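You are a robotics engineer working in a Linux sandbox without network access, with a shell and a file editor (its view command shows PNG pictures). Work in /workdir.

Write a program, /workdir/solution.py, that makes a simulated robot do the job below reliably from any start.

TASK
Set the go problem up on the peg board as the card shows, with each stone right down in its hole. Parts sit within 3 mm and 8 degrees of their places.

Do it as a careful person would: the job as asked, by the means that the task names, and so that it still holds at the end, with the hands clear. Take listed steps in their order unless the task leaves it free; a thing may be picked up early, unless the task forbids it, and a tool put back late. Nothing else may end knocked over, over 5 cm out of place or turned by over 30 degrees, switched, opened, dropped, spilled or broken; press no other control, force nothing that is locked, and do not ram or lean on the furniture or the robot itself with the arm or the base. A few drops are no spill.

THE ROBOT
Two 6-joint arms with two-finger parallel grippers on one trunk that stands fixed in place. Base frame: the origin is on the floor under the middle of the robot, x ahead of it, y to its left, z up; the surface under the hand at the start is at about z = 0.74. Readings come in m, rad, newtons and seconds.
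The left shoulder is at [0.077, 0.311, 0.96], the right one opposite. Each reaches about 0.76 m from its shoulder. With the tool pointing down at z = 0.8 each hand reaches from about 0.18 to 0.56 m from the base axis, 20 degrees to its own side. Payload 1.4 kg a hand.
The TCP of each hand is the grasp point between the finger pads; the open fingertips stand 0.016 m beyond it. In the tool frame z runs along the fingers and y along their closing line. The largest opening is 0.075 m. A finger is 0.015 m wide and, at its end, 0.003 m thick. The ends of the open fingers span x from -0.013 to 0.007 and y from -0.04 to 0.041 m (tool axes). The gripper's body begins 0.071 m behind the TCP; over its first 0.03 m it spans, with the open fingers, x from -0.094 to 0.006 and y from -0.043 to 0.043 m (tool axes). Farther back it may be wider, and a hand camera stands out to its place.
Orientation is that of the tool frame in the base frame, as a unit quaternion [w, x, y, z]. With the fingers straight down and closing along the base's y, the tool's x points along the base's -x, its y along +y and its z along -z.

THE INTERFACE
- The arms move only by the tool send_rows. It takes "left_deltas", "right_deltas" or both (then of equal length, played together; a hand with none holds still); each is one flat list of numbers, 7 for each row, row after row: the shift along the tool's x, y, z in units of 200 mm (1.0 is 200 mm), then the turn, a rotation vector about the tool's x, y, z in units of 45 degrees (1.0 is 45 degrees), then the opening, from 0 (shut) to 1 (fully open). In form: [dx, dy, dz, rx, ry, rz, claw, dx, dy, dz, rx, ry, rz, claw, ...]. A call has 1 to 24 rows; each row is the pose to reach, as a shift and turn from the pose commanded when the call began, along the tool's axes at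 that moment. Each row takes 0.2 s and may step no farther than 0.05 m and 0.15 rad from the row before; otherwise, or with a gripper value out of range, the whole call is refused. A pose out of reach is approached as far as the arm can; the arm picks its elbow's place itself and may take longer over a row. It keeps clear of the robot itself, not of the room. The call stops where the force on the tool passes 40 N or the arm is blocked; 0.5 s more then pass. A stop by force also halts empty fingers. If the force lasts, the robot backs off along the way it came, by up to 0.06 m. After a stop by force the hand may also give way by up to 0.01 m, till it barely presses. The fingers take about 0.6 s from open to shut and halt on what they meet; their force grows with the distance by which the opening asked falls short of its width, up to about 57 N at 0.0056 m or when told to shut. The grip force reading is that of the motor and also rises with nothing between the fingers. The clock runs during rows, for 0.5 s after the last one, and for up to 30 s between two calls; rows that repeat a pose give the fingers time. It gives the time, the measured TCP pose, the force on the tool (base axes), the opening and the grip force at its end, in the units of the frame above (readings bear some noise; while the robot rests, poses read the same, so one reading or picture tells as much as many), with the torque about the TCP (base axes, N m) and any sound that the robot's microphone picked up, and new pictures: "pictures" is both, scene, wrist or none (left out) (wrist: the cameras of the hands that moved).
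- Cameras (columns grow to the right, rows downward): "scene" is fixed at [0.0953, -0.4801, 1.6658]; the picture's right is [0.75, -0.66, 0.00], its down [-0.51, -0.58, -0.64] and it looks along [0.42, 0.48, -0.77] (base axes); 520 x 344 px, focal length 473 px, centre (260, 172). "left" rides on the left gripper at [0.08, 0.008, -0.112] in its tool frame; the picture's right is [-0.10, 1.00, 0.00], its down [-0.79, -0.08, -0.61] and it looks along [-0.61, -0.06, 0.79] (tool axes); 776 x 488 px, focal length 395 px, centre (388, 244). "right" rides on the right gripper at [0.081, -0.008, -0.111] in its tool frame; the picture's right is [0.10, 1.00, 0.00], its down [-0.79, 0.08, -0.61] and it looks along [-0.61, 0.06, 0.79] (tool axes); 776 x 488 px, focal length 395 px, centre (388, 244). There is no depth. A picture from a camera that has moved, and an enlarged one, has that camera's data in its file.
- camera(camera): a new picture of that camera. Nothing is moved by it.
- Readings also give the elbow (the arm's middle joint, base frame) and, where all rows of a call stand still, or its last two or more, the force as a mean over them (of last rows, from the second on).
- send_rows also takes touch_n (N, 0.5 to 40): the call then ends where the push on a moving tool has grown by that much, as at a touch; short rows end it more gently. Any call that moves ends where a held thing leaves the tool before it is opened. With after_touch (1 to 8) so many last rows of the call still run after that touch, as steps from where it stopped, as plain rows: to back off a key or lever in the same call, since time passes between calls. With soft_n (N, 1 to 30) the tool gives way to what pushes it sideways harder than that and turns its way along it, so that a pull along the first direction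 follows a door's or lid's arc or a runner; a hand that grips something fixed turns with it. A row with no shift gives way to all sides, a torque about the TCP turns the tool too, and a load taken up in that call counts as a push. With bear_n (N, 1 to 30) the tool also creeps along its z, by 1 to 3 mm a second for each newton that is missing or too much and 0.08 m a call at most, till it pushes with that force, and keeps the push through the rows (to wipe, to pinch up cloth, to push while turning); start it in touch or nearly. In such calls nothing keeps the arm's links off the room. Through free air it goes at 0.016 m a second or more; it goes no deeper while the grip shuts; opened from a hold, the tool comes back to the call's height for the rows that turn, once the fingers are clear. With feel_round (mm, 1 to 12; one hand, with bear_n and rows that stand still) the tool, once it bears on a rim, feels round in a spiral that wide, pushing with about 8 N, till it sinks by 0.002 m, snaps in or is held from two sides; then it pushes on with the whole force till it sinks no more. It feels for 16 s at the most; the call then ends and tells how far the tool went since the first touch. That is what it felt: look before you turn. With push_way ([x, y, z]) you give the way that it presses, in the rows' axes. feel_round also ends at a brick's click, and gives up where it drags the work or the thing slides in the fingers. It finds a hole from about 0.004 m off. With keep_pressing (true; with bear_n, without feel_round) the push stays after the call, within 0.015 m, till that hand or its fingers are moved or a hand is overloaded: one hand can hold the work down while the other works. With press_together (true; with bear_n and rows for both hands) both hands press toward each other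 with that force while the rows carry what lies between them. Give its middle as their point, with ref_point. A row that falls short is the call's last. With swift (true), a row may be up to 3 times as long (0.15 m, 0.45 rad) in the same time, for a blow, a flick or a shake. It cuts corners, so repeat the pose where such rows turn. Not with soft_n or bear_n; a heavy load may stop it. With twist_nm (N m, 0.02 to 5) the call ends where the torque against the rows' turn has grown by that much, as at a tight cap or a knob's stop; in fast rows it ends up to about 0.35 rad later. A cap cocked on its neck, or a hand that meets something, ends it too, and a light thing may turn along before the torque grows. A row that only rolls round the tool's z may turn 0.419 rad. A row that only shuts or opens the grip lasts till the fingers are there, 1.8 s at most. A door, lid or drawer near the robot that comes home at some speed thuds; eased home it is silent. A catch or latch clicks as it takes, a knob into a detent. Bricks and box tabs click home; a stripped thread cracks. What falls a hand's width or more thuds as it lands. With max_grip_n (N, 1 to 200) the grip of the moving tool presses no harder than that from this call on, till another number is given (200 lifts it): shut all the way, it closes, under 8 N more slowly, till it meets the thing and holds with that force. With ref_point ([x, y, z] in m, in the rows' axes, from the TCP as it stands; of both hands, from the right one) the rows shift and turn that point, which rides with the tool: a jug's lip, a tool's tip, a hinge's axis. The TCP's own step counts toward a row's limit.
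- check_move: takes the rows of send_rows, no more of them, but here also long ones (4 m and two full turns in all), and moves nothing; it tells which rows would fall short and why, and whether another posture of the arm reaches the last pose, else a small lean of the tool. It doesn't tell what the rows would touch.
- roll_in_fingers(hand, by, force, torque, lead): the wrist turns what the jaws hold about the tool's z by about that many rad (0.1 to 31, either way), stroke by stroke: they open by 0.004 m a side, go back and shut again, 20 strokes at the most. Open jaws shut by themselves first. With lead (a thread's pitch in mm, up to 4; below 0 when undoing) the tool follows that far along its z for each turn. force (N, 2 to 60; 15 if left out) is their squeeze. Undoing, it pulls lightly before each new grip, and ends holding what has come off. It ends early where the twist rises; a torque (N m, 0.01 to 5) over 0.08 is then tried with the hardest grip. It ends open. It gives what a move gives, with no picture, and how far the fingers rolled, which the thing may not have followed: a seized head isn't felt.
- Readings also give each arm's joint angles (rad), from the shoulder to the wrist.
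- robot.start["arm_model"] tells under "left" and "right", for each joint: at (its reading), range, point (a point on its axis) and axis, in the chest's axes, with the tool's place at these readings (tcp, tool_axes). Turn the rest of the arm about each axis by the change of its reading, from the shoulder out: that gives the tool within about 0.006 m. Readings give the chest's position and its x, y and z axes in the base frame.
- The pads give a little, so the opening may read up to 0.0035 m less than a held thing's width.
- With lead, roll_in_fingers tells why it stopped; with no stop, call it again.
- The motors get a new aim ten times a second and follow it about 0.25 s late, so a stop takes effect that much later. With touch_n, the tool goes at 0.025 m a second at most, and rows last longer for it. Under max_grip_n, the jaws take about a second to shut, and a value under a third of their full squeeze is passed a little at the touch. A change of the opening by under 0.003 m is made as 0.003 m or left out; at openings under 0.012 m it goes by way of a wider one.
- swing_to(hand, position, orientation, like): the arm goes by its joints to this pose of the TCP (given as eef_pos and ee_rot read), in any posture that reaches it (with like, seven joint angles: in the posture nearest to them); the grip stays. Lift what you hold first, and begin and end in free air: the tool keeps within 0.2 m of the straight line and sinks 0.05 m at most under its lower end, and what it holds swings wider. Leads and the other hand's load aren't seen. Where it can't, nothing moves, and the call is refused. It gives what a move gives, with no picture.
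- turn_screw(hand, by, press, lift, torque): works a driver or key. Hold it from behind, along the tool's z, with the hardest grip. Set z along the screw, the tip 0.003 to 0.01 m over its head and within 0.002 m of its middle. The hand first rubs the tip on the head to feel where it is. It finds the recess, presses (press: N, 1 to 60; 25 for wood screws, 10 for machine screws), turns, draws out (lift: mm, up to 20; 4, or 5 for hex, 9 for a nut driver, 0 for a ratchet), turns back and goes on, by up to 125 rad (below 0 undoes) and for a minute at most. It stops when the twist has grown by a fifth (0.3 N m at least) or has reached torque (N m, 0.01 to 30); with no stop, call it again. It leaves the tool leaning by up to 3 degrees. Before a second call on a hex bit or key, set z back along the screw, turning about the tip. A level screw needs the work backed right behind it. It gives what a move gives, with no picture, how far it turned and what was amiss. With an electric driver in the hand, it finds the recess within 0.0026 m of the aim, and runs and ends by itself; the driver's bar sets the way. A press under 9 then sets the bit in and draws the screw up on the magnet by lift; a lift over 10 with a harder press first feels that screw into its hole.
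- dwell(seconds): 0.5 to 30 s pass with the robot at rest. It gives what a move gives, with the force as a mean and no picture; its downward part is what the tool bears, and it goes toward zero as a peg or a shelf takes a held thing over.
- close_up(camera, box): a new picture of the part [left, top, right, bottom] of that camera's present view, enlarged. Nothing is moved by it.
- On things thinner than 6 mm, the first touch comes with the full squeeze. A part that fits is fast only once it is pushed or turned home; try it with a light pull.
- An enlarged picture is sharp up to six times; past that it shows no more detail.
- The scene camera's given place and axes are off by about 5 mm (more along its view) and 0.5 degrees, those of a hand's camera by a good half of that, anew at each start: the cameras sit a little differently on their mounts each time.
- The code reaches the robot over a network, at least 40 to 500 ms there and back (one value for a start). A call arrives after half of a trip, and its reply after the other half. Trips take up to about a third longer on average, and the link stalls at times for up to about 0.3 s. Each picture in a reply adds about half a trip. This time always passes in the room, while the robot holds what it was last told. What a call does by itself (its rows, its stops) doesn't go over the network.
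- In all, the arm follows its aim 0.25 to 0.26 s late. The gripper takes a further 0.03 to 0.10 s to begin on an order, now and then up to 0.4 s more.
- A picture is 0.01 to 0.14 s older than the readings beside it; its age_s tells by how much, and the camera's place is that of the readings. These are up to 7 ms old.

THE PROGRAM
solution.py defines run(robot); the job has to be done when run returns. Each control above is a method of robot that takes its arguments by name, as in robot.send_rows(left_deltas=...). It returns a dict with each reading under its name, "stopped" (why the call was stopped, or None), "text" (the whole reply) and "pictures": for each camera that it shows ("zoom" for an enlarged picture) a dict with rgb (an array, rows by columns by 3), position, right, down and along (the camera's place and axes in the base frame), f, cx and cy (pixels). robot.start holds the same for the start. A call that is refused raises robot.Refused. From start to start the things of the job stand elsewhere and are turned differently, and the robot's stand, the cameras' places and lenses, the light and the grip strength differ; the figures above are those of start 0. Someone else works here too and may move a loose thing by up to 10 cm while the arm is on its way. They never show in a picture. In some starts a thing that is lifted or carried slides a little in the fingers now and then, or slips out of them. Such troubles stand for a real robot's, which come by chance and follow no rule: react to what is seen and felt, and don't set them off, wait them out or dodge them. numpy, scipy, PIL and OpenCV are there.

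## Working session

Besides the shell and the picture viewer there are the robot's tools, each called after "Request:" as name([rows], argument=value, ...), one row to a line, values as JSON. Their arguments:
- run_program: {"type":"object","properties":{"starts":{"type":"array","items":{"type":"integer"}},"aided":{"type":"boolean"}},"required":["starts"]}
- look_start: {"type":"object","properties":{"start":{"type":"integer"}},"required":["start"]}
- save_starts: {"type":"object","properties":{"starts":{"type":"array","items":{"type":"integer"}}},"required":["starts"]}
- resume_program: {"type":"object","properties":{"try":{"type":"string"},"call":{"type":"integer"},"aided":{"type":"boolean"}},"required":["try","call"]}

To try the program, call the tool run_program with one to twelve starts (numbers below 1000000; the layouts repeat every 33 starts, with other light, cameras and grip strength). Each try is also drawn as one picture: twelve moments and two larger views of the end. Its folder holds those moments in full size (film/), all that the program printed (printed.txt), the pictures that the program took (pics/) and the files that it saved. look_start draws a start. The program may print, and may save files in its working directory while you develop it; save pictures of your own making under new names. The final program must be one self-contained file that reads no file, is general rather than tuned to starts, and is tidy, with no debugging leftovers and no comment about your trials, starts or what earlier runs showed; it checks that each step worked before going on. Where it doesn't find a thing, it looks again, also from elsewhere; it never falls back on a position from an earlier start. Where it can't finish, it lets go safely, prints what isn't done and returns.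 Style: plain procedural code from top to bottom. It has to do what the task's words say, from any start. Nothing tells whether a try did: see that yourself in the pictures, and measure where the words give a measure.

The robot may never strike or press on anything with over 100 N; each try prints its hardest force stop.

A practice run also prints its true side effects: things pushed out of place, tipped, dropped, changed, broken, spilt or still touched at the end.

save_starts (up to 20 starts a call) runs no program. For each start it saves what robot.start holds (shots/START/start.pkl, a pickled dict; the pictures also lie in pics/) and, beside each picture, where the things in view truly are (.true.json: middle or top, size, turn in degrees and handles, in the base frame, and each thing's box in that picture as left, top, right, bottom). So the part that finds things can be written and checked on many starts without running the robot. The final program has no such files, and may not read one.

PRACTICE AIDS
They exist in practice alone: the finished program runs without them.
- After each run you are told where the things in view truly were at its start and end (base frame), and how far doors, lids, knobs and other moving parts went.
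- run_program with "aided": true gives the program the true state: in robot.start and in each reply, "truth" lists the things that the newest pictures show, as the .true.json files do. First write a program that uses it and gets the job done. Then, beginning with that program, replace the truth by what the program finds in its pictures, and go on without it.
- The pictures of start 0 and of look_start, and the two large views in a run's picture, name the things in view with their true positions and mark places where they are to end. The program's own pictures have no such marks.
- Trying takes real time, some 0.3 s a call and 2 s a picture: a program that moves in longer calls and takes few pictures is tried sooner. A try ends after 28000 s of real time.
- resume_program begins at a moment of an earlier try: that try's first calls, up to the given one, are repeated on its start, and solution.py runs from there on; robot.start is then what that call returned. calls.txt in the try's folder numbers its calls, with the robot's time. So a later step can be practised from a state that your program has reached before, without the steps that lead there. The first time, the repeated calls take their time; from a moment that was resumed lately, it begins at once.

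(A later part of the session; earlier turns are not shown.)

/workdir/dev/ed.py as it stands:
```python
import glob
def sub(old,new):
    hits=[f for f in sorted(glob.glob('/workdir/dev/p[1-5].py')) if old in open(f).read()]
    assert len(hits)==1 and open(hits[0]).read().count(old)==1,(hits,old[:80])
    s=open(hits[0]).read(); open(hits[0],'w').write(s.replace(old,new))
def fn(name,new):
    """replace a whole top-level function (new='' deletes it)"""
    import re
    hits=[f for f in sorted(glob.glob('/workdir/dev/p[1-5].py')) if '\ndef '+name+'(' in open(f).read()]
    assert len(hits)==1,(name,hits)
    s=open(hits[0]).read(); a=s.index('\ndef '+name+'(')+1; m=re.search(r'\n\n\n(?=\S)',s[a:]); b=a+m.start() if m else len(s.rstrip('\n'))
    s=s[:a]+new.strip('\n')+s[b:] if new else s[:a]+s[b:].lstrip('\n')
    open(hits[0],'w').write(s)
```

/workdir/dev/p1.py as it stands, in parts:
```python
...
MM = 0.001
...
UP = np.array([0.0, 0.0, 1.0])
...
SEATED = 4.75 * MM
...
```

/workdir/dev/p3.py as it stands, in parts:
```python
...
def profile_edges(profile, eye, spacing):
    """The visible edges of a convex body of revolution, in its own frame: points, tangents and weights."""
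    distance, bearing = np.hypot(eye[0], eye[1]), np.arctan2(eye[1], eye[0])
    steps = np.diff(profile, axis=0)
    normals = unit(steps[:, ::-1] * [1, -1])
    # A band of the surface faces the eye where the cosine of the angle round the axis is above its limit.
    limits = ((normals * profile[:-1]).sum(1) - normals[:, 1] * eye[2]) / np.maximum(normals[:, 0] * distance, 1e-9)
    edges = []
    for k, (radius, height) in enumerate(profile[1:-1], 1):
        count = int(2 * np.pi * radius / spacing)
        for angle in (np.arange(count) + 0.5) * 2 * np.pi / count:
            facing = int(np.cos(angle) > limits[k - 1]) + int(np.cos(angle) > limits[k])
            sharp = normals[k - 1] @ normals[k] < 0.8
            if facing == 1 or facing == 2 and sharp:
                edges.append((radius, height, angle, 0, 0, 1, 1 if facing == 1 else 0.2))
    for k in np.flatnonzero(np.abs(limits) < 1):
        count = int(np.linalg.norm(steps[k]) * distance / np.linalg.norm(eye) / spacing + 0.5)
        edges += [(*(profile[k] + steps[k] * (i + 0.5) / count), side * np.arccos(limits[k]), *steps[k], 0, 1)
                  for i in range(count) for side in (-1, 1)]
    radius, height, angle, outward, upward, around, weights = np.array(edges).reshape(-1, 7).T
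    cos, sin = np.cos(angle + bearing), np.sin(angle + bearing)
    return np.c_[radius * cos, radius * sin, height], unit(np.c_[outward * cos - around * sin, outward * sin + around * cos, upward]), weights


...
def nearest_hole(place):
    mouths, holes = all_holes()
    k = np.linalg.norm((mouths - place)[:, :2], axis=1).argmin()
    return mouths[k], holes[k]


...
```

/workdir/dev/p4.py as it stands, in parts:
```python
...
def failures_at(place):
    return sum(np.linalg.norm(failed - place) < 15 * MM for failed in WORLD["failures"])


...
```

```bash
cd /workdir; cat dev/p4.py
```

```text
# ----------------------------------------------------------------------------------------- keeping clear

def gripper_points():
    """Points on the shut gripper's surface in the tool frame, and which way each moves as it opens."""
    points = []
    for z in np.r_[16, 14.8, np.arange(12, -9, -3), np.arange(-12, -58, -7.5)] * MM:
        back, front, inner, outer = (np.interp(-z, -FINGER[:, 0], FINGER[:, k]) for k in range(1, 5))
        points.append(grid(np.linspace(back, front, 6), [-outer, -inner - 1e-6, inner + 1e-6, outer], [z]))
    fingers = np.concatenate(points)
    rest = np.r_[grid(np.linspace(-94, 6, 7), np.linspace(-56, 56, 7), [-57, -100]) * MM,
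                 [0.085, 0, -0.12] + 0.03 * all_axes(30), WRIST + 0.05 * all_axes(20)]
    return np.r_[fingers, rest], np.r_[np.sign(fingers) * [0, 0.5, 0], 0 * rest]


def clearances(poses, gaps, but=None):
    """For tool poses, how far the gripper stays from the table, from each box and from each stone."""
    shut, opens = gripper_points()
    points = poses[0][:, None] + (shut + np.reshape(gaps, (-1, 1, 1)) * opens) @ poses[1].transpose(0, 2, 1)
    distances = [points[..., 2] - TABLE_Z]
    for pose, box in solids():
        beyond = np.abs(local(pose, points) - box.mean(0)) - np.ptp(box, axis=0) / 2
        distances.append(np.linalg.norm(np.maximum(beyond, 0), axis=-1) + np.minimum(beyond.max(-1), 0))
    for stone in WORLD["stones"]:
        if stone is not but and np.linalg.norm(poses[0] - stone["pose"][0], axis=1).min() < 0.17:
            for along, radius in [(0, 9.8)] if stone["seated"] else [(0, 9.8), (-9, 3.5), (-13.5, 3.2)]:
                off = points - placed(stone["pose"], along * MM * UP)
                distances.append(np.sqrt(off[..., 0] ** 2 + off[..., 1] ** 2 + np.maximum(off[..., 2], 0) ** 2) - radius * MM)
    doubt = 0.04 * np.maximum(np.linalg.norm(shut - FINGER[0, 0] * UP, axis=1) - 0.015, 0)
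    return np.array([(distance - doubt).min(1) for distance in distances])


def reach_costs(arm, poses):
    """What it costs the arm to take up tool poses and to rise from them: much when it is nearly stretched, infinite out of reach."""
    above = poses[0] + np.maximum(CARRY_Z + 0.03 - poses[0][:, 2:], 0) * UP, poses[1]
    q = np.stack([motor_joints(arm, poses), motor_joints(arm, above)])
    room, elbow = joint_room(arm, q).min(0), q[..., 2].min(0)
    costs = 3 * np.maximum(0.4 - room, 0) ** 2 + 25 * np.maximum(EASY_ELBOW - elbow, 0) ** 2
    return np.where((room > 0.06) & (elbow > LEAST_ELBOW), costs, np.inf)


def best_pose(arm, poses, costs, gaps, but=None):
    """The least cost among the tool poses that the arm reaches and that keep clear, and that pose's number."""
    costs, gaps = costs + reach_costs(arm, poses), np.broadcast_to(gaps, len(poses[0]))
    order, best = np.argsort(costs), (np.inf, None)
    for first in range(0, len(order), 40):
        part = order[first:first + 40]
        part = part[costs[part] < best[0] - 0.03]
        if not len(part):
            break
        room = clearances((poses[0][part], poses[1][part]), gaps[part], but)
        total = costs[part] + np.where(room.min(0) > 0, (np.maximum(1 - room / (4 * MM), 0) ** 3).sum(0), np.inf)
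        if total.min() < best[0]:
            best = total.min(), part[total.argmin()]
    return best


def height_over_things(arm, q):
    """How far the lowest point of the gripper, or of the stone in it, is over the height for travelling."""
    points = gripper_points()[0]
    if arm["held"]:
        points = np.r_[points, placed(arm["held"]["pose"], np.r_[9.8 * MM * all_axes(20), [-PEG_TIP * UP]])]
    p, R = true_pose(arm, q)
    return (p[..., 2:] + R[..., 2, :] @ points.T).min(-1) - CARRY_Z


def lifted(arm, q, by):
    """The joint angles with the shoulder turned so that the tool rises by about so much."""
    reach = np.linalg.norm((true_pose(arm, q)[0] - arm["base"])[:, :2], axis=1)
    return q - np.outer(by / reach, [0, 1, 0, 0, 0, 0])


def straight(arm, q, shift):
    """Waypoints that shift the tool along a straight line; where a joint meets its limit, they still keep the line's height."""
    p, R = true_pose(arm, q)
    line = p + np.linspace(0, 1, int(np.linalg.norm(shift) / (8 * MM)) + 2)[1:, None] * shift
    path = np.clip(motor_joints(arm, (line, R)), JOINT_MIN, JOINT_MAX)
    for _ in range(3):
        path = lifted(arm, path, (line - true_pose(arm, path)[0])[:, 2])
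    return list(path)


def rise(arm, q):
    return straight(arm, q, max(-height_over_things(arm, q), 0) * UP)


def travel(arm, goal, opening=None):
    """Goes up, over everything on the table and down to the joint angles, arriving from the usual side."""
    up, down = rise(arm, arm["aim"]), rise(arm, goal - RUN_UP)[::-1]
    for via in ([], [np.r_[(up[-1][0] + goal[0]) / 2, PARKED[1:]]]):
        corners = [up[-1], *via, down[0]]
        path = np.concatenate([np.linspace(a, b, int(np.abs(b - a).max() / 0.1) + 2)[1:] for a, b in zip(corners, corners[1:])])
        for _ in range(3):
            path = lifted(arm, path, np.maximum(-height_over_things(arm, path), 0))
        if len(path) < 3 or clearances(true_pose(arm, path[:-1]), arm["opening"]).min() > 3 * MM:
            break
    if height_over_things(arm, arm["aim"]) < -2 * MM:
        move(arm, up, 0.012)
    send(arm, path_rows(arm, path, 0.045) + path_rows(dict(arm, aim=path[-1]), down[1:] + [goal - RUN_UP] * 2 + [goal] * 2, 0.012), opening)


def come_down(arm, goal, height):
    """Goes to so high over nearby joint angles, arriving from the usual side, and straight down to them."""
    way = straight(arm, goal, height * UP)[::-1] + [goal]
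    rows = path_rows(arm, [way[0] - RUN_UP] * 2 + way[:1], 0.008) + path_rows(dict(arm, aim=way[0]), way[1:], 0.005)
    send(arm, rows + rows[-1:])


def sink(arm, depth):
    """Lowers the aim by the depth. Returns by how much the hand fell short of that."""
    before = hand_pose(arm)[0][2]
    move(arm, straight(arm, arm["aim"], -depth * UP), 0.002)
    log('sink %.1f short %.1f'%(depth/MM,(hand_pose(arm)[0][2]-before+depth)/MM),'F',arm['force'])  # DEV
    return hand_pose(arm)[0][2] - (before - depth)


def park(arm):
    if np.abs(arm["aim"] - PARKED * [arm["side"], 1, 1, 1, 1, 1]).max() > 0.01:
        travel(arm, PARKED * [arm["side"], 1, 1, 1, 1, 1])


def use(arm):
    """Gets the other arm out of this one's way."""
    for other in ARMS.values():
        if other is not arm:
            park(other)
    return arm


# -------------------------------------------------------------------------------------------- viewpoints

def viewpoints(arm, point, distances):
    """Tool poses that show the point above the fingertips, and their lines of sight."""
    heading, slant, distance = grid(np.arange(0, 360, 15) * DEG, np.arange(-20, 46, 8) * DEG, distances).T
    R = tool_turn(heading, slant)
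    sight = R @ arm["mount"][1] @ unit(np.array([0, -0.27, 1]))
    poses = point - distance[:, None] * sight - R @ arm["mount"][0], R
    high = height_over_things(arm, motor_joints(arm, poses)) > -8 * MM
    return (poses[0][high], R[high]), sight[high]


def view_of(arm, point, distances, costs):
    """Looks at the point from the reachable viewpoint of least costs(lines of sight). Returns None if there is none."""
    poses, sights = viewpoints(arm, point, distances)
    detour = 0.05 * np.abs(motor_joints(arm, poses) - arm["aim"]).max(1)
    k = best_pose(arm, poses, costs(sights) + detour, IDLE_OPENING)[1]
    if k is None:
        return None
    travel(use(arm), motor_joints(arm, (poses[0][k], poses[1][k])), IDLE_OPENING)
    return look(arm)


def look_over(arm, place, heading, slant, opening=None):
    """Looks with the tool at the place, or as near to it as the arm gets."""
    pose = np.array(place), tool_turn(heading * DEG * arm["side"], slant * DEG)
    while reach_costs(arm, (pose[0][None], pose[1][None]))[0] > 1.5 and np.linalg.norm((arm["base"] - pose[0])[:2]) > 0.25:
        pose[0][:2] += 0.01 * unit((arm["base"] - pose[0])[:2])
    travel(use(arm), motor_joints(arm, pose), opening)
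    return look(arm)


def locate_board(arm):
    """Looks where the board stands now, till two views agree."""
    found = []
    for x, y, z, heading, slant in OVERVIEWS:
        seen = look_over(arm, WORLD["board"][0] + [x, y * arm["side"], z], heading, slant).get("board")
        if seen is None:
            continue
        for other in found:
            if not apart(seen, other, seen[0]):
                board = (seen[0] + other[0]) / 2, (seen[1] + other[1]) / 2
                corners = placed(board, local(WORLD["board"], hole_place((0, 0)))) - hole_place((0, 0)), board[0] - WORLD["board"][0]
                log('board off',np.array(corners).ravel()/MM)  # DEV
                if np.linalg.norm(np.array(corners)[:, :2], axis=1).max() > 5 * MM:
                    move_board(board)
                return
        found.append(seen)
    raise Trouble("the board was not found")


def nearer_arms(point):
    return sorted(ARMS.values(), key=lambda arm: np.linalg.norm(arm["base"] - point))


def new_stone(colour, pose):
    """A stone at rest: in a hole if it is seen there, else on what lies under it."""
    mouth, hole = nearest_hole(pose[0])
    if tilt_of(pose) < 8 * DEG and np.linalg.norm((pose[0] - mouth)[:2]) < 6 * MM and pose[0][2] < mouth[2] + SEATED + 3 * MM:
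        return {"colour": colour, "pose": (mouth + SEATED * UP, np.eye(3)), "seated": True, "hole": hole, "checked": False}
    height = level(pose[0][None])[0] + resting_height(tilt_of(pose))
    if abs(pose[0][2] - height) < 5 * MM and (height < BOARD_Z or tilt_of(pose) > 30 * DEG):
        pose = np.r_[pose[0][:2], height], pose[1]
    return {"colour": colour, "pose": pose, "seated": False, "hole": None, "checked": False}


def inspect(place):
    """Looks closely at the place from three sides. Returns the stone that is there, or None."""
    arm, views = nearer_arms(place)[0], []
    around = place + 6 * MM * all_axes(12) * [1, 1, 0.5]

    def costs(sights):
        hidden = 1 - np.mean([unblocked(point - 0.2 * sights, np.tile(point, (len(sights), 1))) for point in around], axis=0)
        alike = [sights @ unit(place - view["pose"][0]) for view in views] or [-sights[:, 2]]
        return 3 * hidden + 2 * (np.max(alike, axis=0) if views else -alike[0]) + 4 * np.maximum(sights[:, 2] + 0.68, 0)

    for _ in range(3):
        view = view_of(arm, place, [0.19, 0.22, 0.27], costs)
        if view is None:
            return None
        views.append(close_up(arm, view, place, 0.09))
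    pose, match = resting_stone(views, place)
    colour = colour_of(views, pose[0])
    log('inspect',place,'->',colour,pose[0],'tilt %.0f match %.2f'%(tilt_of(pose)/DEG,match),LAST[0])  # DEV
    return new_stone(colour, pose) if match > 0.26 and colour else None


def seated_stone(views, place):
    """The stone that sits in the hole at this place, if the wide views show it clearly so; else None."""
    pose = nearest_hole(place)[0] + SEATED * UP, np.eye(3)
    if np.linalg.norm((pose[0] - place)[:2]) > 7 * MM or failures_at(pose[0]):
        return None
    views = [view for view in views if in_sight(view, pose[0] + 10 * MM * all_axes(12) * [1, 1, 0.3]).all()]
    views = sorted(views, key=lambda view: np.linalg.norm(view["pose"][0] - pose[0]))[:3]
    matches = []
    for view in views:
        found = fit_stone(view, (slide_outline(view, pose, 5 * MM)[1], pose[1]), 0.3 * MM, 0.01 * DEG, MM)
        matches.append(np.divide(*stone_match(view, found)))
    colour = colour_of(views, pose[0])
    return new_stone(colour, pose) if colour and max(matches) > 0.39 else None


def lacking():
    """Whether fewer stones of a colour are known than the problem has."""
    known, wanted = [stone["colour"] for stone in WORLD["stones"]], list(WORLD["wanted"].values())
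    return any(known.count(colour) < wanted.count(colour) for colour in wanted)


def look_round(widely):
    """Views that together show the whole work place, from other sides each time; widely takes in all of the table within reach."""
    near, far, aside = (0.26, 0.72, 0.56) if widely else (0.3, 0.66, 0.42)
    xs, ys = np.arange(near, far + MM, 0.015), np.arange(-aside, aside + MM, 0.015) + WORLD["board"][0][1]
    places = grid(xs, ys, [BOARD_Z + 5 * MM])
    lean = about(2, 2.4 * WORLD["surveys"]) @ [0.25 * (WORLD["surveys"] > 0), 0, -1]
    WORLD["surveys"] += 1
    views, lack = [], unblocked(places + UP, places) * 1.0
    for arm in list(ARMS.values())[::-1]:
        own = places[:, 1] * arm["side"] >= 0
        while (lack * own).max() > 0:
            target = places[np.where(lack * own > 0, cv2.blur(lack.reshape(len(xs), -1), (9, 9)).ravel(), -1).argmax()]
            view = view_of(arm, target, [0.27, 0.3], lambda sights: -sights @ lean)
            lack[np.linalg.norm(places - target, axis=1) < 0.025] = 0
            if view:
                views.append(view)
                lack = np.maximum(lack - sight_quality(view, places) * blob_scores(view, places)[1], 0)
    log('look_round',len(views))  # DEV
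    return views


def survey(effort):
    """Looks the table over and notes the board, the racks and the stones afresh. More effort looks farther and at fainter hints."""
    locate_board(ARMS["right"])
    views = look_round(effort > 0)
    WORLD["racks"] = find_racks(views)
    hints = stone_places(views)
    doubtful = [place for place, score in hints if score > (0.47, 0.47, 0.41, 0.36)[min(effort, 3)]][:30]
    before, WORLD["stones"] = WORLD["stones"], []
    for stone in before:
        if any(np.linalg.norm((stone["pose"][0] - place)[:2]) < 6 * MM and score > 0.4 for place, score in hints):
            note(stone)
        else:
            doubtful.append(stone["pose"][0])
    for place in doubtful:
        if not is_known(place):
            note(seated_stone(views, place))
    log('survey',effort,'racks',[r[0] for r in WORLD['racks']],'known',len(WORLD['stones']),'open',[p[:2] for p in doubtful if not is_known(p)])  # DEV
    for place in doubtful:
        on_board = np.abs(local(WORLD["board"], place)[:2]).max() < BOARD_BOXES[0][1, 0]
        if not is_known(place) and (on_board or lacking()):
            note(inspect(place))


def is_known(place):
    return any(np.linalg.norm((stone["pose"][0] - place)[:2]) < 11 * MM for stone in WORLD["stones"])


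def forget(stone):
    WORLD["stones"] = [other for other in WORLD["stones"] if other is not stone]


def note(stone):
    """Adds a stone to the known ones, in the place of any that was thought to be there."""
    if stone:
        WORLD["stones"] = [known for known in WORLD["stones"] if np.linalg.norm(known["pose"][0] - stone["pose"][0]) > 11 * MM] + [stone]


# ---------------------------------------------------------------------------------------------- planning

def lean_in_hand(held):
    """The slant that the tool has when the stone in it is upright, and how askew the stone is between the fingers."""
    axis = held[1][:, 2]
    return np.arctan2(-axis[0], -axis[2]), abs(np.arcsin(axis[1]))


def hold_point(lean):
    """Where the stone's middle should be in the tool frame: deep enough, yet so that the fingertips clear the board."""
    x = 1.5 * MM * np.clip(lean / (20 * DEG), -1, 1)
    depth = (SEATED - 1.3 * MM - (5.6 * MM - np.abs(x)) * np.abs(np.sin(lean))) / np.maximum(np.cos(lean), 0.1)
    upright = np.abs(lean) < 43 * DEG
    return np.stack([x * upright, 0 * x, FINGER[0, 0] - np.where(upright, depth, 5 * MM)], -1)


def holding(stones, held):
    """The tool poses that put the held stone at these poses."""
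    R = stones[1] @ held[1].T
    return stones[0] - R @ held[0], R


def holes_in_view(arm, poses):
    """How many free holes the hand's camera sees well from a little above these tool poses."""
    mouths = all_holes()[0][:81]
    mouths = mouths[cKDTree([stone["pose"][0] for stone in WORLD["stones"]] + [np.zeros(3)]).query(mouths)[0] > 15 * MM]
    eyes = poses[0] + 15 * MM * UP + poses[1] @ arm["mount"][0]
    seen = (mouths - eyes[:, None]) @ poses[1] @ arm["mount"][1]
    pixels = project(dict(arm["lens"], pose=(np.zeros(3), np.eye(3))), seen)
    return ((sample(arm["free"], pixels) > 0) & (np.linalg.norm(seen, axis=-1) < 0.26)).sum(1)


def plan_setting(arm, held, hole, but=None, variety=0.0):
    """The cost of setting a stone, held so, in the hole, and the stone's pose and the opening to let it go with."""
    spin, gaps, short = grid(np.arange(0, 360, 7.5) * DEG, [26 * MM, 22 * MM], [0, 2.5 * MM, 5 * MM]).T
    stones = hole_place(hole) + (SEATED + short[:, None]) * UP, WORLD["board"][1] @ about(2, spin)
    poses = holding(stones, held)
    costs = 0.1 * np.maximum(20 - holes_in_view(arm, poses), 0) + 0.15 * (gaps < 25 * MM) + short / (3 * MM)
    cost, k = best_pose(arm, poses, costs + variety * np.repeat(RANDOM.random(48), 6), gaps, but)
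    return (cost, None, None) if k is None else (cost, (stones[0][k], stones[1][k]), gaps[k])


def spare_holes():
    """Free holes that the problem leaves empty, those first that both arms reach best."""
    used = np.array([hole_place(hole) for hole in WORLD["wanted"]] + [stone["pose"][0] for stone in WORLD["stones"]])
    mouths, holes = all_holes()
    room = cKDTree(used).query(mouths[:81])[0]
    far = np.max([np.linalg.norm((mouths[:81] - arm["base"])[:, :2], axis=1) for arm in ARMS.values()], axis=0)
    return [holes[k] for k in np.argsort(far + 0.04 * (room < 35 * MM)) if room[k] > 27 * MM]


def free_spots():
    """Places to lay a stone on, on the table and between the board's holes, well away from everything else."""
    table = grid(np.arange(0.28, 0.56, 0.04), np.arange(-0.48, 0.5, 0.04), [TABLE_Z])
    edge = np.min([(np.abs(local(pose, table) - box.mean(0)) - np.ptp(box, axis=0) / 2)[:, :2].max(1) for pose, box in solids()], axis=0)
    spots = np.r_[table[edge > 0.045], placed(WORLD["board"], grid(np.arange(-3.5, 2), np.arange(-3.5, 4), [0]) * PITCH)]
    stones = [stone["pose"][0] for stone in WORLD["stones"]] + [np.zeros(3)]
    return spots[cKDTree(stones).query(spots)[0] > 0.05]


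def plan_laying(arm, held):
    """A pose to lay the held stone down in: as near upright as can be, and handy for the next grip."""
    azimuth, way, spin = grid(np.arange(0, 360, 15) * DEG, range(3), np.arange(0, 360, 10) * DEG).T
    steady = about(2, azimuth) @ about(1, LAYING_TILTS[way.astype(int)]) @ about(2, spin)
    anyhow = tool_turn(*grid(np.arange(0, 360, 30) * DEG, np.arange(-30, 31, 15) * DEG).T) @ held[1]
    R, costs = np.r_[steady, anyhow], np.r_[np.array([0, 1, 1.2])[way.astype(int)], np.full(len(anyhow), 4)]
    tool = R @ held[1].T
    costs += 0.2 * (np.arccos(np.clip(-tool[:, 2, 2], -1, 1)) / (35 * DEG)) ** 4 + 6 * tool[:, 2, 1] ** 2
    R, costs, spots = R[costs < 4.5], costs[costs < 4.5], free_spots()
    k, spot = grid(range(len(R)), range(len(spots))).astype(int).T
    heights = np.array([resting_height(tilt) for tilt in np.arccos(np.clip(R[:, 2, 2], -1, 1))])
    stones = spots[spot] + heights[k, None] * UP, R[k]
    next_turn = tool_turn(np.arctan2(R[k, 1, 2], R[k, 0, 2]), -33 * DEG)
    again = stones[0] - next_turn @ hold_point(25 * DEG), next_turn
    costs = costs[k] + np.minimum(np.min([reach_costs(each, again) for each in ARMS.values()], axis=0), 2)
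    costs += np.linalg.norm(stones[0] - [0.38, 0.1 * arm["side"], TABLE_Z], axis=1) + 0.05 * RANDOM.random(len(k))
    best = np.inf, None
    for _ in range(12):
        cost, n = best_pose(arm, holding(stones, held), costs, 28 * MM)
        if n is None:
            break
        cramped = clearances((again[0][n:n + 1] + 3 * MM * UP, again[1][n:n + 1]), 32 * MM).min() < 2 * MM
        best = min(best, (cost + 2 * cramped, (stones[0][n], stones[1][n])), key=lambda plan: plan[0])
        if not cramped:
            break
        costs[(spot == spot[n]) & (stones[1][:, :, 2] @ stones[1][n, :, 2] > 0.85)] = np.inf
    if best[1] is None:
        raise Trouble("there is no free place to lay a stone down")
    return best[1]


def plan_pressing(arm, stone):
    """The tool's pose with the edge of the shut fingertips on top of a seated stone."""
    heading, slant = grid(np.arange(0, 360, 15) * DEG, np.arange(10, 41, 10) * DEG).T
    R = tool_turn(heading, slant)
    poses = stone["pose"][0] + HEAD[-1, 1] * UP - R @ [4 * MM, 0, FINGER[0, 0]], R
    k = best_pose(arm, poses, 0.3 * slant + 0.1 * np.maximum(20 - holes_in_view(arm, poses), 0) + 0.1 * RANDOM.random(len(R)), 0.0, stone)[1]
    if k is None:
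        raise Trouble(f"the stone at {hole_name(stone['hole'])} is out of reach")
    return poses[0][k], R[k]


def failures_at(place):
    return sum(np.linalg.norm(failed - place) < 15 * MM for failed in WORLD["failures"])


def plan_grip(arm, stone, hole):
    """The best grip on a stone that is bound for the hole: its cost, the tool's pose in the stone's frame, the opening."""
    pose = stone["pose"]
    leans = np.arange(-177.5, 180, 5) * DEG
    steps = np.select([np.abs(leans) < 93 * DEG, np.abs(leans) < 159 * DEG], [1.6, 2.6], 3.6) + 0.4 * (np.abs(leans) > 126 * DEG)
    if stone["seated"]:
        steps[:] = np.inf
    for k in np.flatnonzero((leans > (0 if stone["seated"] else LEAST_LEAN)) & (leans < 43 * DEG)):
        held = inverse((-tool_turn(0, leans[k]) @ hold_point(leans[k]), tool_turn(0, leans[k])))
        onward = min(plan_setting(arm, held, hole, stone)[0], np.inf if stone["hole"] else 1.6)
        steps[k] = min(steps[k], onward + 0.25 * ((leans[k] - 22 * DEG) / (20 * DEG)) ** 2)
    # Square grips, across the head's straight side.
    spin, k, gaps, higher = grid(np.arange(0, 360, 10) * DEG, range(len(leans)), [26 * MM, 22 * MM], [0, 2 * MM]).T
    k = k.astype(int)
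    R, holds = tool_turn(spin, leans[k]), hold_point(leans[k]) + higher[:, None] * UP
    costs = steps[k] + 0.3 * (gaps < 25 * MM) + np.where(holds[:, 2] > 14.9 * MM, np.inf, 0.3 * (higher > 0))
    # Rough grips from any side, only to move the stone to free table.
    if not stone["seated"]:
        heading, slant, margin, depth = grid(np.arange(0, 360, 10) * DEG, np.arange(-10, 41, 10) * DEG, [7 * MM, 3 * MM], [6 * MM, 3 * MM]).T
        rough = pose[1].T @ tool_turn(heading, slant)
        profile, along = np.r_[HEAD, PEG], rough[:, 2:, 1]
        left, right = ((profile[:, 0] * np.sqrt(1 - along ** 2) + side * profile[:, 1] * along).max(1) for side in (1, -1))
        R, gaps = np.r_[R, rough], np.r_[gaps, left + right + margin]
        holds = np.r_[holds, np.c_[0 * depth, (right - left) / 2, FINGER[0, 0] - depth]]
        costs = np.r_[costs, 4.5 + 0.3 * (margin < 5 * MM) + 0.3 * (depth < 5 * MM)]
    offsets = -np.einsum("nij,nj->ni", R, holds)
    p, tool = placed(pose, offsets), pose[1] @ R
    slant = np.arccos(np.clip(-tool[:, 2, 2], -1, 1))
    costs += np.where((slant < 46 * DEG) & (np.abs(tool[:, 2, 1]) < 0.4), 0.15 * (slant / (35 * DEG)) ** 4 + 3 * tool[:, 2, 1] ** 2, np.inf)
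    for height, weight in ((0.04, 2.5), (0, 0.5)):
        eyes = p + height * UP + tool @ arm["mount"][0]
        shown = [unblocked(eyes, np.tile(point, (len(p), 1))) for point in pose[0] + all_axes(8) * [6 * MM, 6 * MM, 3 * MM]]
        costs += weight * (1 - np.mean(shown, axis=0)) ** 2
    variety = (0.05 + failures_at(pose[0])) * np.tile(RANDOM.random(61), len(p))[:len(p)]
    cost, k = best_pose(arm, (p, tool), costs + variety, gaps, stone)
    return (cost, None, None) if k is None else (cost, (offsets[k], R[k]), gaps[k])
```

```bash
cd /workdir; cat dev/p5.py
```

```text
# ------------------------------------------------------------------------------------------ moving stones

def trim_of(arm, view):
    """What has to be added to the model's joint angles for the arm to get there, as seen from this view."""
    return arm["aim"] - motor_joints(arm, tool_in(arm, view))


def along_sight(view, point, z):
    """The shift along the line of sight that takes the point to the height z."""
    return at_height(view, project(view, point), z) - point


def refind(arm, view, stone, expected, slack):
    """The pose of a resting stone as a view has it, found within the slack of where it is expected."""
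    view, eye = close_up(arm, view, expected[0], 0.07), view["pose"][0]
    pose = slide_outline(view, expected, slack)[1], expected[1]
    for reach in (1.5 * MM, 0.5 * MM):
        pose = fit_stone(view, pose, 4 * MM, 0.01 * DEG if stone["seated"] else 3 * DEG, reach)
    fit, size = stone_match(view, pose)
    centre = eye + (pose[0] - eye) * NEARER[stone["colour"]]
    log('refind',stone['colour'],'match %.2f size %.0f'%(fit/max(size,1),size),'off',(centre-expected[0])/MM,'dz %.1f'%((centre[2]-stone['pose'][0][2])/MM),'axis %.1f'%(np.arccos(min(1,pose[1][:,2]@expected[1][:,2]))/DEG),'B' if view['exact'] else '-',LAST[0])  # DEV
    if fit < 0.2 * max(size, 45) or pose[1][:, 2] @ expected[1][:, 2] < np.cos(12 * DEG) or abs(centre[2] - stone["pose"][0][2]) > 9 * MM:
        raise Trouble(f"a {stone['colour']} stone is not where it was")
    return centre + along_sight(view, centre, stone["pose"][0][2]) * (1 if view["exact"] and stone["seated"] else 0.3), expected[1]


def see_held(arm):
    """Looks at the stone in the fingers and updates its pose in the tool frame. Returns the view."""
    if arm["gap"] < 11 * MM:
        raise Trouble("a stone has left the fingers")
    held, view = arm["held"], look(arm)
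    tool, eye = tool_in(arm, view), view["pose"][0]
    expected = compose(tool, held["pose"])
    view = close_up(arm, view, expected[0] - 4 * MM * expected[1][:, 2], 0.055)
    best = -np.inf, 0, None
    for axes in ([expected[1][:, 2]], all_axes(260)):
        guesses = [(*slide_outline(view, with_axis(expected[0], axis), 7 * MM), axis) for axis in axes]
        for _, centre, axis in sorted(guesses, key=lambda guess: -guess[0])[:5]:
            pose = centre, turn(np.cross(expected[1][:, 2], axis)) @ expected[1] if len(axes) == 1 else with_axis(centre, axis)[1]
            for reach in (2 * MM, 0.8 * MM, 0.4 * MM):
                pose = fit_stone(view, pose, 4 * MM, 8 * DEG, reach)
            best = max(best, (*stone_match(view, pose), pose), key=lambda result: result[0])
        if best[0] > 0.42 * max(best[1], 60):
            break
    fit, size, pose = best
    centre = eye + (pose[0] - eye) * NEARER[held["colour"]] + held["depth"] * unit(pose[0] - eye)
    new = compose(inverse(tool), (centre, pose[1]))
    log('held',held['colour'],'match %.2f size %.0f'%(fit/max(size,1),size),'at',new[0]/MM,'lean',np.array(lean_in_hand(new))/DEG,'gap %.1f'%(arm['gap']/MM),'full' if len(axes)>1 else '',LAST[0])  # DEV
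    held["seen"] = fit > 0.22 * max(size, 45) and np.linalg.norm(new[0] - 12 * MM * UP) < 15 * MM
    if held["seen"]:
        held["pose"] = new
    return view


def pick(arm, stone, grip, gap):
    """Takes hold of the stone with the tool at the pose grip in the stone's frame, and lifts it."""
    travel(use(arm), rise(arm, motor_joints(arm, compose(stone["pose"], grip)))[-1], gap)
    view = look(arm)
    in_tool = compose(inverse(tool_in(arm, view)), refind(arm, view, stone, stone["pose"], 12 * MM))
    trim = 0.0
    for attempt in range(5):
        pose = compose(hand_pose(arm), in_tool)
        trim += 0.6 * (arm["aim"] - reached(arm) - trim)
        goal = motor_joints(arm, compose(pose, grip)) + trim
        if attempt:
            move(arm, rise(arm, arm["aim"]), 0.012)
        come_down(arm, goal, -height_over_things(arm, goal))
        view, in_tool = look(arm), compose(inverse(hand_pose(arm)), pose)
        tool = tool_in(arm, view)
        if stone_match(view, compose(tool, in_tool))[1] > 35:
            in_tool = compose(inverse(tool), refind(arm, view, stone, compose(tool, in_tool), 6 * MM))
        miss = compose(in_tool, grip)[0]
        log('grip miss',miss/MM,'z %.1f'%(tool[1][2]@miss/MM),'lag',(hand_pose(arm)[0]-true_pose(arm,arm['aim'])[0])/MM)  # DEV
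        if np.all(np.abs([*miss, tool[1][2] @ miss]) < np.array([2, 1.5, 2.5, 1.3]) * MM * (1 + 0.2 * attempt)):
            break
    else:
        raise Trouble("the fingers did not get to the stone")
    send(arm, [arm["aim"]] * 4, 0.008)
    forget(stone)
    if not 11 * MM < arm["gap"] < 27 * MM:
        raise Trouble("the fingers shut on nothing")
    arm["held"] = {"colour": stone["colour"], "pose": (in_tool[0] * [1, 0, 1], in_tool[1]), "depth": 0.0}
    log('shut gap %.1f'%(arm['gap']/MM),'expect',in_tool[0]/MM,np.array(lean_in_hand(in_tool))/DEG)  # DEV
    move(arm, rise(arm, arm["aim"]), 0.005)
    see_held(arm)


def let_go(arm, gap):
    """Opens the fingers and rises clear of the stone."""
    arm["held"] = None
    send(arm, [arm["aim"]] * 3, gap)
    move(arm, rise(arm, arm["aim"]), 0.008)


def joints_for(arm, centre, R):
    """The model's joint angles that hold the stone at this pose."""
    return motor_joints(arm, holding((centre, R), arm["held"]["pose"]))


def turned_to(R, axis):
    """A stone's orientation, turned the shortest way to have this axis."""
    return turn(np.cross(R[:, 2], axis)) @ R


def has_slid(held, before):
    return np.abs(placed(held["pose"], -PEG_TIP * UP) - placed(before, -PEG_TIP * UP)).max() > 2 * MM


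def hover_over(arm, hole):
    """Brings the held stone's peg just over the hole. Returns the last view and the plan, or None where that fails."""
    held = arm["held"]
    for attempt in range(4):
        planned, over, trim = held["pose"], hole_place(hole) + (PEG_TIP + 4 * MM) * UP, None
        _, seat, gap = plan_setting(arm, planned, hole, variety=0.02 + 0.3 * attempt)
        if seat is None:
            return None
        travel(arm, joints_for(arm, over + 10 * MM * UP, seat[1]))
        for correction in range(6):
            view = see_held(arm)
            if not view["exact"] or not held["seen"] or has_slid(held, planned):
                break
            now = compose(tool_in(arm, view), held["pose"])
            miss = placed(now, -PEG_TIP * UP) - hole_place(hole)
            log('hover miss',miss/MM,'tilt %.1f'%(tilt_of(now)/DEG),'trim',trim_of(arm,view)/DEG)  # DEV
            if np.linalg.norm(miss[:2]) < (0.7 + 0.15 * correction) * MM and tilt_of(now) < 3 * DEG and miss[2] < 7.5 * MM:
                return view, seat, gap
            trim = trim_of(arm, view) if trim is None else trim + 0.6 * (trim_of(arm, view) - trim)
            come_down(arm, joints_for(arm, over, turned_to(now[1], UP)) + trim, 8 * MM)
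        if not view["exact"]:
            log('NOT EXACT')  # DEV
            locate_board(arm)
    return None


def sits_down(arm, stone):
    """Whether the stone is seen right down in its hole."""
    view = look(arm)
    for slope in (0.75, 0.65):
        if not view["exact"] or stone_match(view, stone["pose"])[1] < 45:
            view = view_of(arm, stone["pose"][0], [0.2, 0.24], lambda sights: np.abs(sights[:, 2] + slope)) or view
    if not view["exact"]:
        raise Trouble(f"the stone at {hole_name(stone['hole'])} could not be checked")
    off = refind(arm, view, stone, stone["pose"], 8 * MM)[0] - stone["pose"][0]
    log('seat off',off/MM,'%.1f'%(np.linalg.norm(off)/MM))  # DEV
    return np.linalg.norm(off) < 1.3 * MM


def press_home(arm, stone):
    """Pushes a stone down in its hole with the shut fingertips."""
    pose = plan_pressing(arm, stone)
    log('PRESS',hole_name(stone['hole']))  # DEV
    travel(use(arm), motor_joints(arm, (pose[0] + 20 * MM * UP, pose[1])), 0.0)
    come_down(arm, motor_joints(arm, (pose[0] + 10 * MM * UP, pose[1])) + trim_of(arm, look(arm)), 8 * MM)
    sink(arm, 14 * MM)
    move(arm, rise(arm, arm["aim"]), 0.008)
    send(arm, [arm["aim"]] * 3, 26 * MM)


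def check_seat(arm, stone):
    """Makes sure that the stone sits right down in its hole; it is pressed if a second look also finds that it does not."""
    for attempt in range(4):
        if attempt > 1:
            press_home(arm, stone)
        if sits_down(arm, stone):
            stone["checked"] = True
            return
    raise Trouble(f"the stone at {hole_name(stone['hole'])} is not right down")


def set_in(arm, hole):
    """Sets the held stone in the hole. Returns whether it has left the fingers."""
    held = arm["held"]
    for _ in range(4):
        ready = hover_over(arm, hole)
        if ready is None:
            return False
        view, seat, gap = ready
        height = placed(compose(tool_in(arm, view), held["pose"]), -PEG_TIP * UP)[2] - BOARD_Z
        short = sink(arm, height + 7 * MM)
        if short < 3 * MM:
            sink(arm, short + PEG_TIP - 7 * MM - (seat[0][2] - BOARD_Z) + 2 * MM)
            let_go(arm, gap)
            stone = new_stone(held["colour"], (hole_place(hole) + SEATED * UP, np.eye(3)))
            note(stone)
            check_seat(arm, stone)
            return True
        # A peg that stands on the board tells how far from the camera it truly is.
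        view = see_held(arm)
        tip = placed(compose(tool_in(arm, view), held["pose"]), -PEG_TIP * UP)
        error = along_sight(view, tip, BOARD_Z) @ unit(tip - view["pose"][0])
        if view["exact"] and abs(error) < 3 * MM:
            held["depth"] += 0.7 * error
        log('MISSED hole',(tip-hole_place(hole))/MM,'depth %.1f'%(held['depth']/MM))  # DEV
    return False


def lay_down(arm):
    """Lays the held stone on a free place, and looks how it has come to lie."""
    held = arm["held"]
    for _ in range(3):
        planned = held["pose"]
        centre, R = plan_laying(arm, planned)
        log('lay at',centre,'tilt %.0f'%(tilt_of((centre,R))/DEG))  # DEV
        travel(arm, joints_for(arm, centre + 20 * MM * UP, R))
        view = see_held(arm)
        if not has_slid(held, planned):
            break
    R = turned_to(tool_in(arm, view)[1] @ held["pose"][1], R[:, 2])
    come_down(arm, joints_for(arm, centre + 5 * MM * UP, R) + trim_of(arm, view), 8 * MM)
    # It topples if it is let go in the air, so the hand goes on till it bears on it, and eases off again.
    short = sink(arm, 7 * MM)
    for _ in range(3):
        if short < 1.8 * MM:
            short += sink(arm, 2.5 * MM)
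    sink(arm, -max(short, 0))
    let_go(arm, arm["gap"] + 10 * MM)
    stone = inspect(centre)
    if stone is None:
        raise Trouble("a stone that was laid down is not there")
    note(stone)


def put_away(arm, hole):
    """Brings the held stone a step nearer to the hole: into it, into a spare hole, or down for another grip."""
    for place in [hole] + spare_holes()[:3]:
        lean, askew = lean_in_hand(arm["held"]["pose"])
        if LEAST_LEAN - 8 * DEG < lean < 48 * DEG and askew < 20 * DEG and set_in(arm, place):
            return
    lay_down(arm)


# ------------------------------------------------------------------------------------------------ the job

def sight_board(arm, place, heading, slant):
    """Looks at the board from about this pose and fits the arms anew. Returns the worst misfit."""
    tips = arm["fingertips"] is None and len(arm["sightings"]) >= 3
    view = look_over(arm, place, heading, slant, FULL_OPENING if tips else IDLE_OPENING)
    if tips:
        find_fingertips(arm, view)
    if view["on_board"] is None:
        return 0.0
    if WORLD["board"] is None:
        move_board(view["board"])
    balance_colours(arm, view)
    arm["sightings"].append((arm["aim"], arm["read"], view["on_board"]))
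    return fit_arms()


def calibrate(robot):
    """Finds the board and the errors of both arms. It begins anew if the sightings disagree, as when the board is moved."""
    for attempt in range(4):
        WORLD.update(board=None, calibrated=False)
        for name, arm in ARMS.items():
            arm.update({key: value for key, value in new_arm(robot, name).items() if key in CALIBRATED})
        misfit = 0.0
        for arm in ARMS.values():
            for x, y, z in ((0.4, 0.12, 0.9), (0.44, 0.02, 0.88), (0.36, 0.2, 0.9), (0.34, 0, 0.88)):
                if WORLD["board"] is None:
                    sight_board(arm, (x, y * arm["side"], z), -25, 5)
            for x, y, z, heading, slant in CALIBRATION_VIEWS:
                if WORLD["board"] is not None and misfit < 5:
                    misfit = sight_board(arm, WORLD["board"][0] + [x, y * arm["side"], z], heading, slant)
            log(arm['name'],'misfit %.1f'%misfit,len(arm['sightings']),'joint',arm['joint_error']/DEG,'tips',arm['fingertips'] is not None,WORLD['board'] and WORLD['board'][0])  # DEV
        if misfit < 5 and all(len(arm["sightings"]) >= 5 and arm["fingertips"] is not None for arm in ARMS.values()):
            break
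    else:
        raise Trouble("the board was not found")
    WORLD["calibrated"] = True
    for arm in ARMS.values():
        picture = robot.start["pictures"][arm["name"]]
        arm["lens"] = lens_of(picture)
        arm["free"] = free_mask(arm, arm["lens"], picture["rgb"].shape[:2], 30 * MM)


def read_problem():
    """Reads the card from as many sides as it takes to see every point of its diagram."""
    points = {}
    for height, aside, heading, slant in ((0.93, 0.1, 10, 63), (0.95, 0.16, 12, 68), (0.93, 0.02, 15, 66), (0.97, 0.2, 0, 55)):
        for arm in list(ARMS.values())[::-1]:
            place = [min(WORLD["board"][0][0] - 0.13, 0.42), WORLD["board"][0][1] + aside * arm["side"], height]
            q = motor_joints(arm, (np.array(place), tool_turn(heading * DEG * arm["side"], slant * DEG)))
            if joint_room(arm, q) > 0.05 and q[2] > LEAST_ELBOW:
                travel(use(arm), q, IDLE_OPENING)
                points.update(read_card(arm, look(arm)))
            if len(points) == 81:
                return {hole: colour for hole, colour in sorted(points.items()) if colour}
    raise Trouble("the card could not be read")


def open_holes():
    """The holes of the problem that lack their stone."""
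    set_up = {stone["hole"]: stone["colour"] for stone in WORLD["stones"]}
    return [hole for hole, colour in WORLD["wanted"].items() if set_up.get(hole) != colour]


def next_move():
    """The arm, stone, grip, opening and hole for the next move, or None."""
    spare = [stone for stone in WORLD["stones"] if WORLD["wanted"].get(stone["hole"]) != stone["colour"]]

    def urgency(stone):
        in_rack = stone["seated"] and not stone["hole"]
        return failures_at(stone["pose"][0]), in_rack, not stone["hole"], np.linalg.norm(stone["pose"][0] - WORLD["last_place"])

    for stone in sorted(spare, key=urgency):
        others = [other["pose"][0] for other in WORLD["stones"] if other is not stone] + [np.zeros(3)]
        holes = [hole for hole in open_holes() if WORLD["wanted"][hole] == stone["colour"]
                 and np.linalg.norm(others - hole_place(hole), axis=1).min() > 24 * MM]
        for hole in holes:
            plans = [(*plan_grip(arm, stone, hole), arm) for arm in ARMS.values()
                     if np.linalg.norm((arm["base"] - stone["pose"][0])[:2]) < 0.72]
            cost, grip, gap, arm = min(plans, key=lambda plan: plan[0], default=(np.inf, None, None, None))
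            if cost < np.inf:
                log('PLAN',stone['colour'],stone['pose'][0],'tilt %.0f'%(tilt_of(stone['pose'])/DEG),'->',hole_name(hole),arm['name'],'cost %.2f'%cost,'lean',np.array(lean_in_hand(inverse(grip)))/DEG,'gap %.0f'%(gap/MM))  # DEV
                return arm, stone, grip, gap, hole
            if not stone["hole"]:
                break
    return None


def recover(arm):
    """Puts down or lets go of whatever is in the fingers, and rises."""
    for attempt in range(5):
        try:
            if arm["held"] and arm["gap"] > 11 * MM and attempt < 4:
                lay_down(arm)
            elif arm["opening"] < 11 * MM or height_over_things(arm, arm["aim"]) < -10 * MM:
                let_go(arm, max(arm["gap"] + 5 * MM, arm["opening"], 22 * MM))
            return
        except Trouble as trouble:
            print(trouble)
            log('TROUBLE in recover',trouble)  # DEV


def unchecked():
    """The stones in their holes that have not been seen right down."""
    return [stone for stone in WORLD["stones"] if WORLD["wanted"].get(stone["hole"]) == stone["colour"] and not stone["checked"]]


def set_problem_up():
    """Moves stones till a fresh look over the table finds nothing more to do."""
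    known, fresh, searches, troubles = False, False, 0, 0
    for _ in range(MOST_MOVES):
        log('stones',' '.join(s['colour'][0]+(hole_name(s['hole'])+'?'*(not s['checked']) if s['hole'] else 'R' if s['seated'] else '%.0f'%(tilt_of(s['pose'])/DEG)) for s in WORLD['stones']),'racks',len(WORLD['racks']))  # DEV
        step, stone = next_move() if known else None, None
        doubtful = [each for each in unchecked() if known and failures_at(each["pose"][0]) < 3]
        try:
            if doubtful:
                stone = doubtful[0]
                check_seat(nearer_arms(stone["pose"][0])[0], stone)
            elif step:
                arm, stone, grip, gap, hole = step
                pick(arm, stone, grip, gap)
                put_away(arm, hole)
                fresh, WORLD["last_place"] = False, hand_pose(arm)[0]
            elif fresh and (not open_holes() or searches >= 3):
                return
            else:
                searches += fresh
                survey(searches)
                known = fresh = True
        except Trouble as trouble:
            print(trouble)
            log('TROUBLE',trouble)  # DEV
            if stone:
                WORLD["failures"].append(stone["pose"][0])
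                forget(stone)
            for arm in ARMS.values():
                recover(arm)
            known, fresh, troubles = False, False, troubles + 1
            if troubles == MOST_TROUBLES:
                return


def run(robot):
    WORLD.update(board=None, calibrated=False, card=None, racks=[], stones=[], wanted={}, failures=[], surveys=0,
                 last_place=np.zeros(3))
    ARMS.update({name: new_arm(robot, name) for name in ("left", "right")})
    try:
        calibrate(robot)
        WORLD["wanted"] = read_problem()
        set_problem_up()
    except Trouble as trouble:
        print(trouble)
    for arm in ARMS.values():
        try:
            park(arm)
        except Trouble as trouble:
            print(trouble)
    undone = open_holes() + [stone["hole"] for stone in unchecked()]
    if not WORLD["wanted"]:
        print("not done: no stone is set")
    elif undone:
        print("not done: " + " ".join(map(hole_name, undone)))
    else:
        print("the problem is set up")
```

```bash
cd /workdir; cp -r dev/old015 /tmp/old015 2>/dev/null; mkdir -p dev/old018; cp dev/p?.py dev/old018/; cat > /tmp/e1.py <<'E'
exec(open('/workdir/dev/ed.py').read())
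sub('[1.6, 2.6], 3.6)','[2.0, 3.0], 4.0)')
sub('np.inf if stone["hole"] else 1.6)','np.inf if stone["hole"] else 1.2)')
sub('costs = np.r_[costs, 4.5 + 0.3','costs = np.r_[costs, 4.9 + 0.3')
sub('normals[k] < 0.8\n','normals[k] < 0.82\n')
sub('1 if facing == 1 else 0.2)','1 if facing == 1 else 0.45)')
sub('max(matches) > 0.39','max(matches) > 0.37')
sub('best[0] > 0.42 * max','best[0] > 0.40 * max')
sub('''    """The stone that sits in the hole at this place, if the wide views show it clearly so; else None."""
    pose = nearest_hole(place)[0] + SEATED * UP, np.eye(3)
    if np.linalg.norm((pose[0] - place)[:2]) > 7 * MM or failures_at(pose[0]):''','''    """The stone that sits in a rack at this place, if the wide views show it clearly so; else None."""
    mouth, on_board = nearest_hole(place)
    pose = mouth + SEATED * UP, np.eye(3)
    if on_board or np.linalg.norm((pose[0] - place)[:2]) > 7 * MM or failures_at(pose[0]):''')
E
python3 /tmp/e1.py; cat dev/hook.py; cat dev/rec.py; cat dev/stat.sh; ls runs | tail; ls runs/018* | head -30
```

```text
import os, pickle, glob, sys, time, traceback, copy
np.set_printoptions(precision=3,suppress=True,linewidth=200)
LAST=[None,None,0.0,0]; LIVE='runs' in os.getcwd(); OUT=open('out.txt','w') if LIVE else sys.stdout
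REC=open('rec.pkl','wb') if LIVE else None
def log(*a): print(f'[{LAST[2]:.0f} #{LAST[3]}]',*a,file=OUT,flush=True)
def _state(): return dict(WORLD),{n:{k:v for k,v in a.items() if k not in('robot','free','sightings')} for n,a in ARMS.items()}
def _strip(rep):
    rep=dict(rep); rep['pictures']={n:dict({k:v for k,v in p.items() if k!='rgb'},file=max(glob.glob('pics/*_'+n+'.png'),key=lambda f:int(os.path.basename(f).split('_')[0]),default=None)) for n,p in rep.get('pictures',{}).items()}; return rep
class Spy:
    def __init__(s,r):
        s.r=r; s.start=r.start; s.Refused=r.Refused
        if REC: pickle.dump(('start',None,r.start,None),REC)
    def __getattr__(s,k):
        f=getattr(s.r,k)
        def g(**kw):
            LAST[3]+=1
            try: rep=f(**kw)
            except s.Refused as e:
                log('REFUSED',k,str(e)[:200])
                if REC: pickle.dump((k,kw,e.args,None),REC)
                raise
            if REC:
                st=_strip(rep); pickle.dump((k,kw,st,(_state(),[f.name for f in traceback.extract_stack()[-8:-1]])),REC); REC.flush()
                for p in st['pictures'].values(): LAST[0]=p['file']
            LAST[1]=rep.get('truth',LAST[1]); LAST[2]=rep.get('time_s',LAST[2]); return rep
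        return g
_run=run
def run(robot):
    try: return _run(Spy(robot))
    except Exception: log(traceback.format_exc()); raise
import pickle,sys,glob,os,time,numpy as np,cv2
for _p in sorted(glob.glob('/workdir/dev/p[1-5].py')): exec(open(_p).read())
np.set_printoptions(precision=3,suppress=True,linewidth=200)
LAST=[None]*4
def log(*a): print(*a)
def load(d):
    d=d if '/' in d else sorted(glob.glob('/workdir/runs/*_start'+d))[-1]; L=[]; f=open(d+'/rec.pkl','rb')
    while True:
        try: L.append(pickle.load(f))
        except Exception: break
    return d,L
def restore(L,n,robot=None):
    import copy
    W,A=copy.deepcopy(L[n][3][0]); WORLD.clear(); WORLD.update(W); ARMS.clear(); ARMS.update(A)
    for a in ARMS.values():
        a['robot']=robot; a['sightings']=[]
        if 'lens' in a: a['free']=free_mask(a,a['lens'],(488,776),.03)
def picture(d,L,n):
    p=list(L[n][2]['pictures'].values())[0]; return dict(p,rgb=cv2.imread(d+'/'+p['file'])[...,::-1].copy())
class Play:
    def __init__(s,d,L,n): s.d,s.L,s.n=d,L,n
    def camera(s,camera): s.n+=1; assert s.L[s.n-1][0]=='camera'; LAST[0]=picture(s.d,s.L,s.n-1)['file']; return {'pictures':{camera:picture(s.d,s.L,s.n-1)}}
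    def close_up(s,camera,box): s.n+=1; assert s.L[s.n-1][0]=='close_up'; LAST[0]=picture(s.d,s.L,s.n-1)['file']; return {'pictures':{'zoom':picture(s.d,s.L,s.n-1)}}
def view_at(d,L,n):
    """arm, wide view, zoom (or None) of camera call n"""
    restore(L,n,Play(d,L,n)); arm=ARMS[L[n][1]['camera']]; v=look(arm); z=None
    if n+1<len(L) and L[n+1][0]=='close_up': z=dict(new_view(arm,picture(d,L,n+1),v['pose']),on_board=v['on_board'])
    return arm,v,z
def tile(ims,cols,out='/workdir/v.png',scale=1):
    ims=[cv2.resize(np.clip(i,0,255).astype(np.uint8),None,fx=scale,fy=scale,interpolation=cv2.INTER_AREA) for i in ims]
    h=max(i.shape[0] for i in ims); w=max(i.shape[1] for i in ims); M=np.zeros((h*-(-len(ims)//cols),w*cols,3),np.uint8)
    for k,i in enumerate(ims):
        i=i if i.ndim==3 else np.dstack([i]*3); M[k//cols*h:k//cols*h+i.shape[0],k%cols*w:k%cols*w+i.shape[1]]=i
    cv2.imwrite(out,M[...,::-1])
def draw(view,pose=None,text='',gain=1):
    im=np.clip(view['rgb']*gain,0,255).astype(np.uint8).copy()
    if pose is not None:
        P,_,w=stone_outline(view,pose,.7*MM)
        for p in project(view,P[w>0]): cv2.circle(im,(int(p[0]),int(p[1])),2,(255,0,0),-1)
    cv2.putText(im,text,(5,30),0,1,(255,255,0),2); return im
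def rows_of(L,n):
    name=[k for k in L[n][1] if k.endswith('deltas')][0][:-7]; a=L[n][3][0][1][name]; D=np.array(L[n][1][name+'_deltas']).reshape(-1,7)
    p0,R0=pose_at(a['base'],a['aim']); return name,joints_at(a['base'],(p0+D[:,:3]@R0.T*.2,R0@turn(D[:,3:6]*45*DEG)))
#!/bin/sh
# usage: stat.sh 015
cd /workdir/runs
for d in $1_*; do f=$d/out.txt; [ -s $f ] || continue
echo "$d plans $(grep -c PLAN $f) grips $(grep -c 'grip miss' $f) hovers $(grep -c 'hover miss' $f) missed $(grep -c MISSED $f) press $(grep -c PRESS $f) lays $(grep -c 'lay at' $f) surveys $(grep -c '] survey' $f) inspects $(grep -c '] inspect' $f) notexact $(grep -c 'NOT EXACT' $f) troubles $(grep -c TROUBLE $f) seat $(grep 'seat off' $f | awk '{print $NF}' | sort -n | tail -2 | tr '\n' ' ')"
grep -h 'TROUBLE\|REFUSED\|Error' $f | cut -c1-130
done
018_start158
018_start159
018_start160
018_start161
018_start162
018_start163
018_start164
018_start180
018_start183
018_start187
runs/018_start158:
calls.txt
film
film.png
out.txt
pics
printed.txt
rec.pkl
solution.py

runs/018_start159:
calls.txt
film
film.png
out.txt
pics
printed.txt
rec.pkl
solution.py

runs/018_start160:
calls.txt
film
film.png
out.txt
pics
printed.txt
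rec.pkl
solution.py
```

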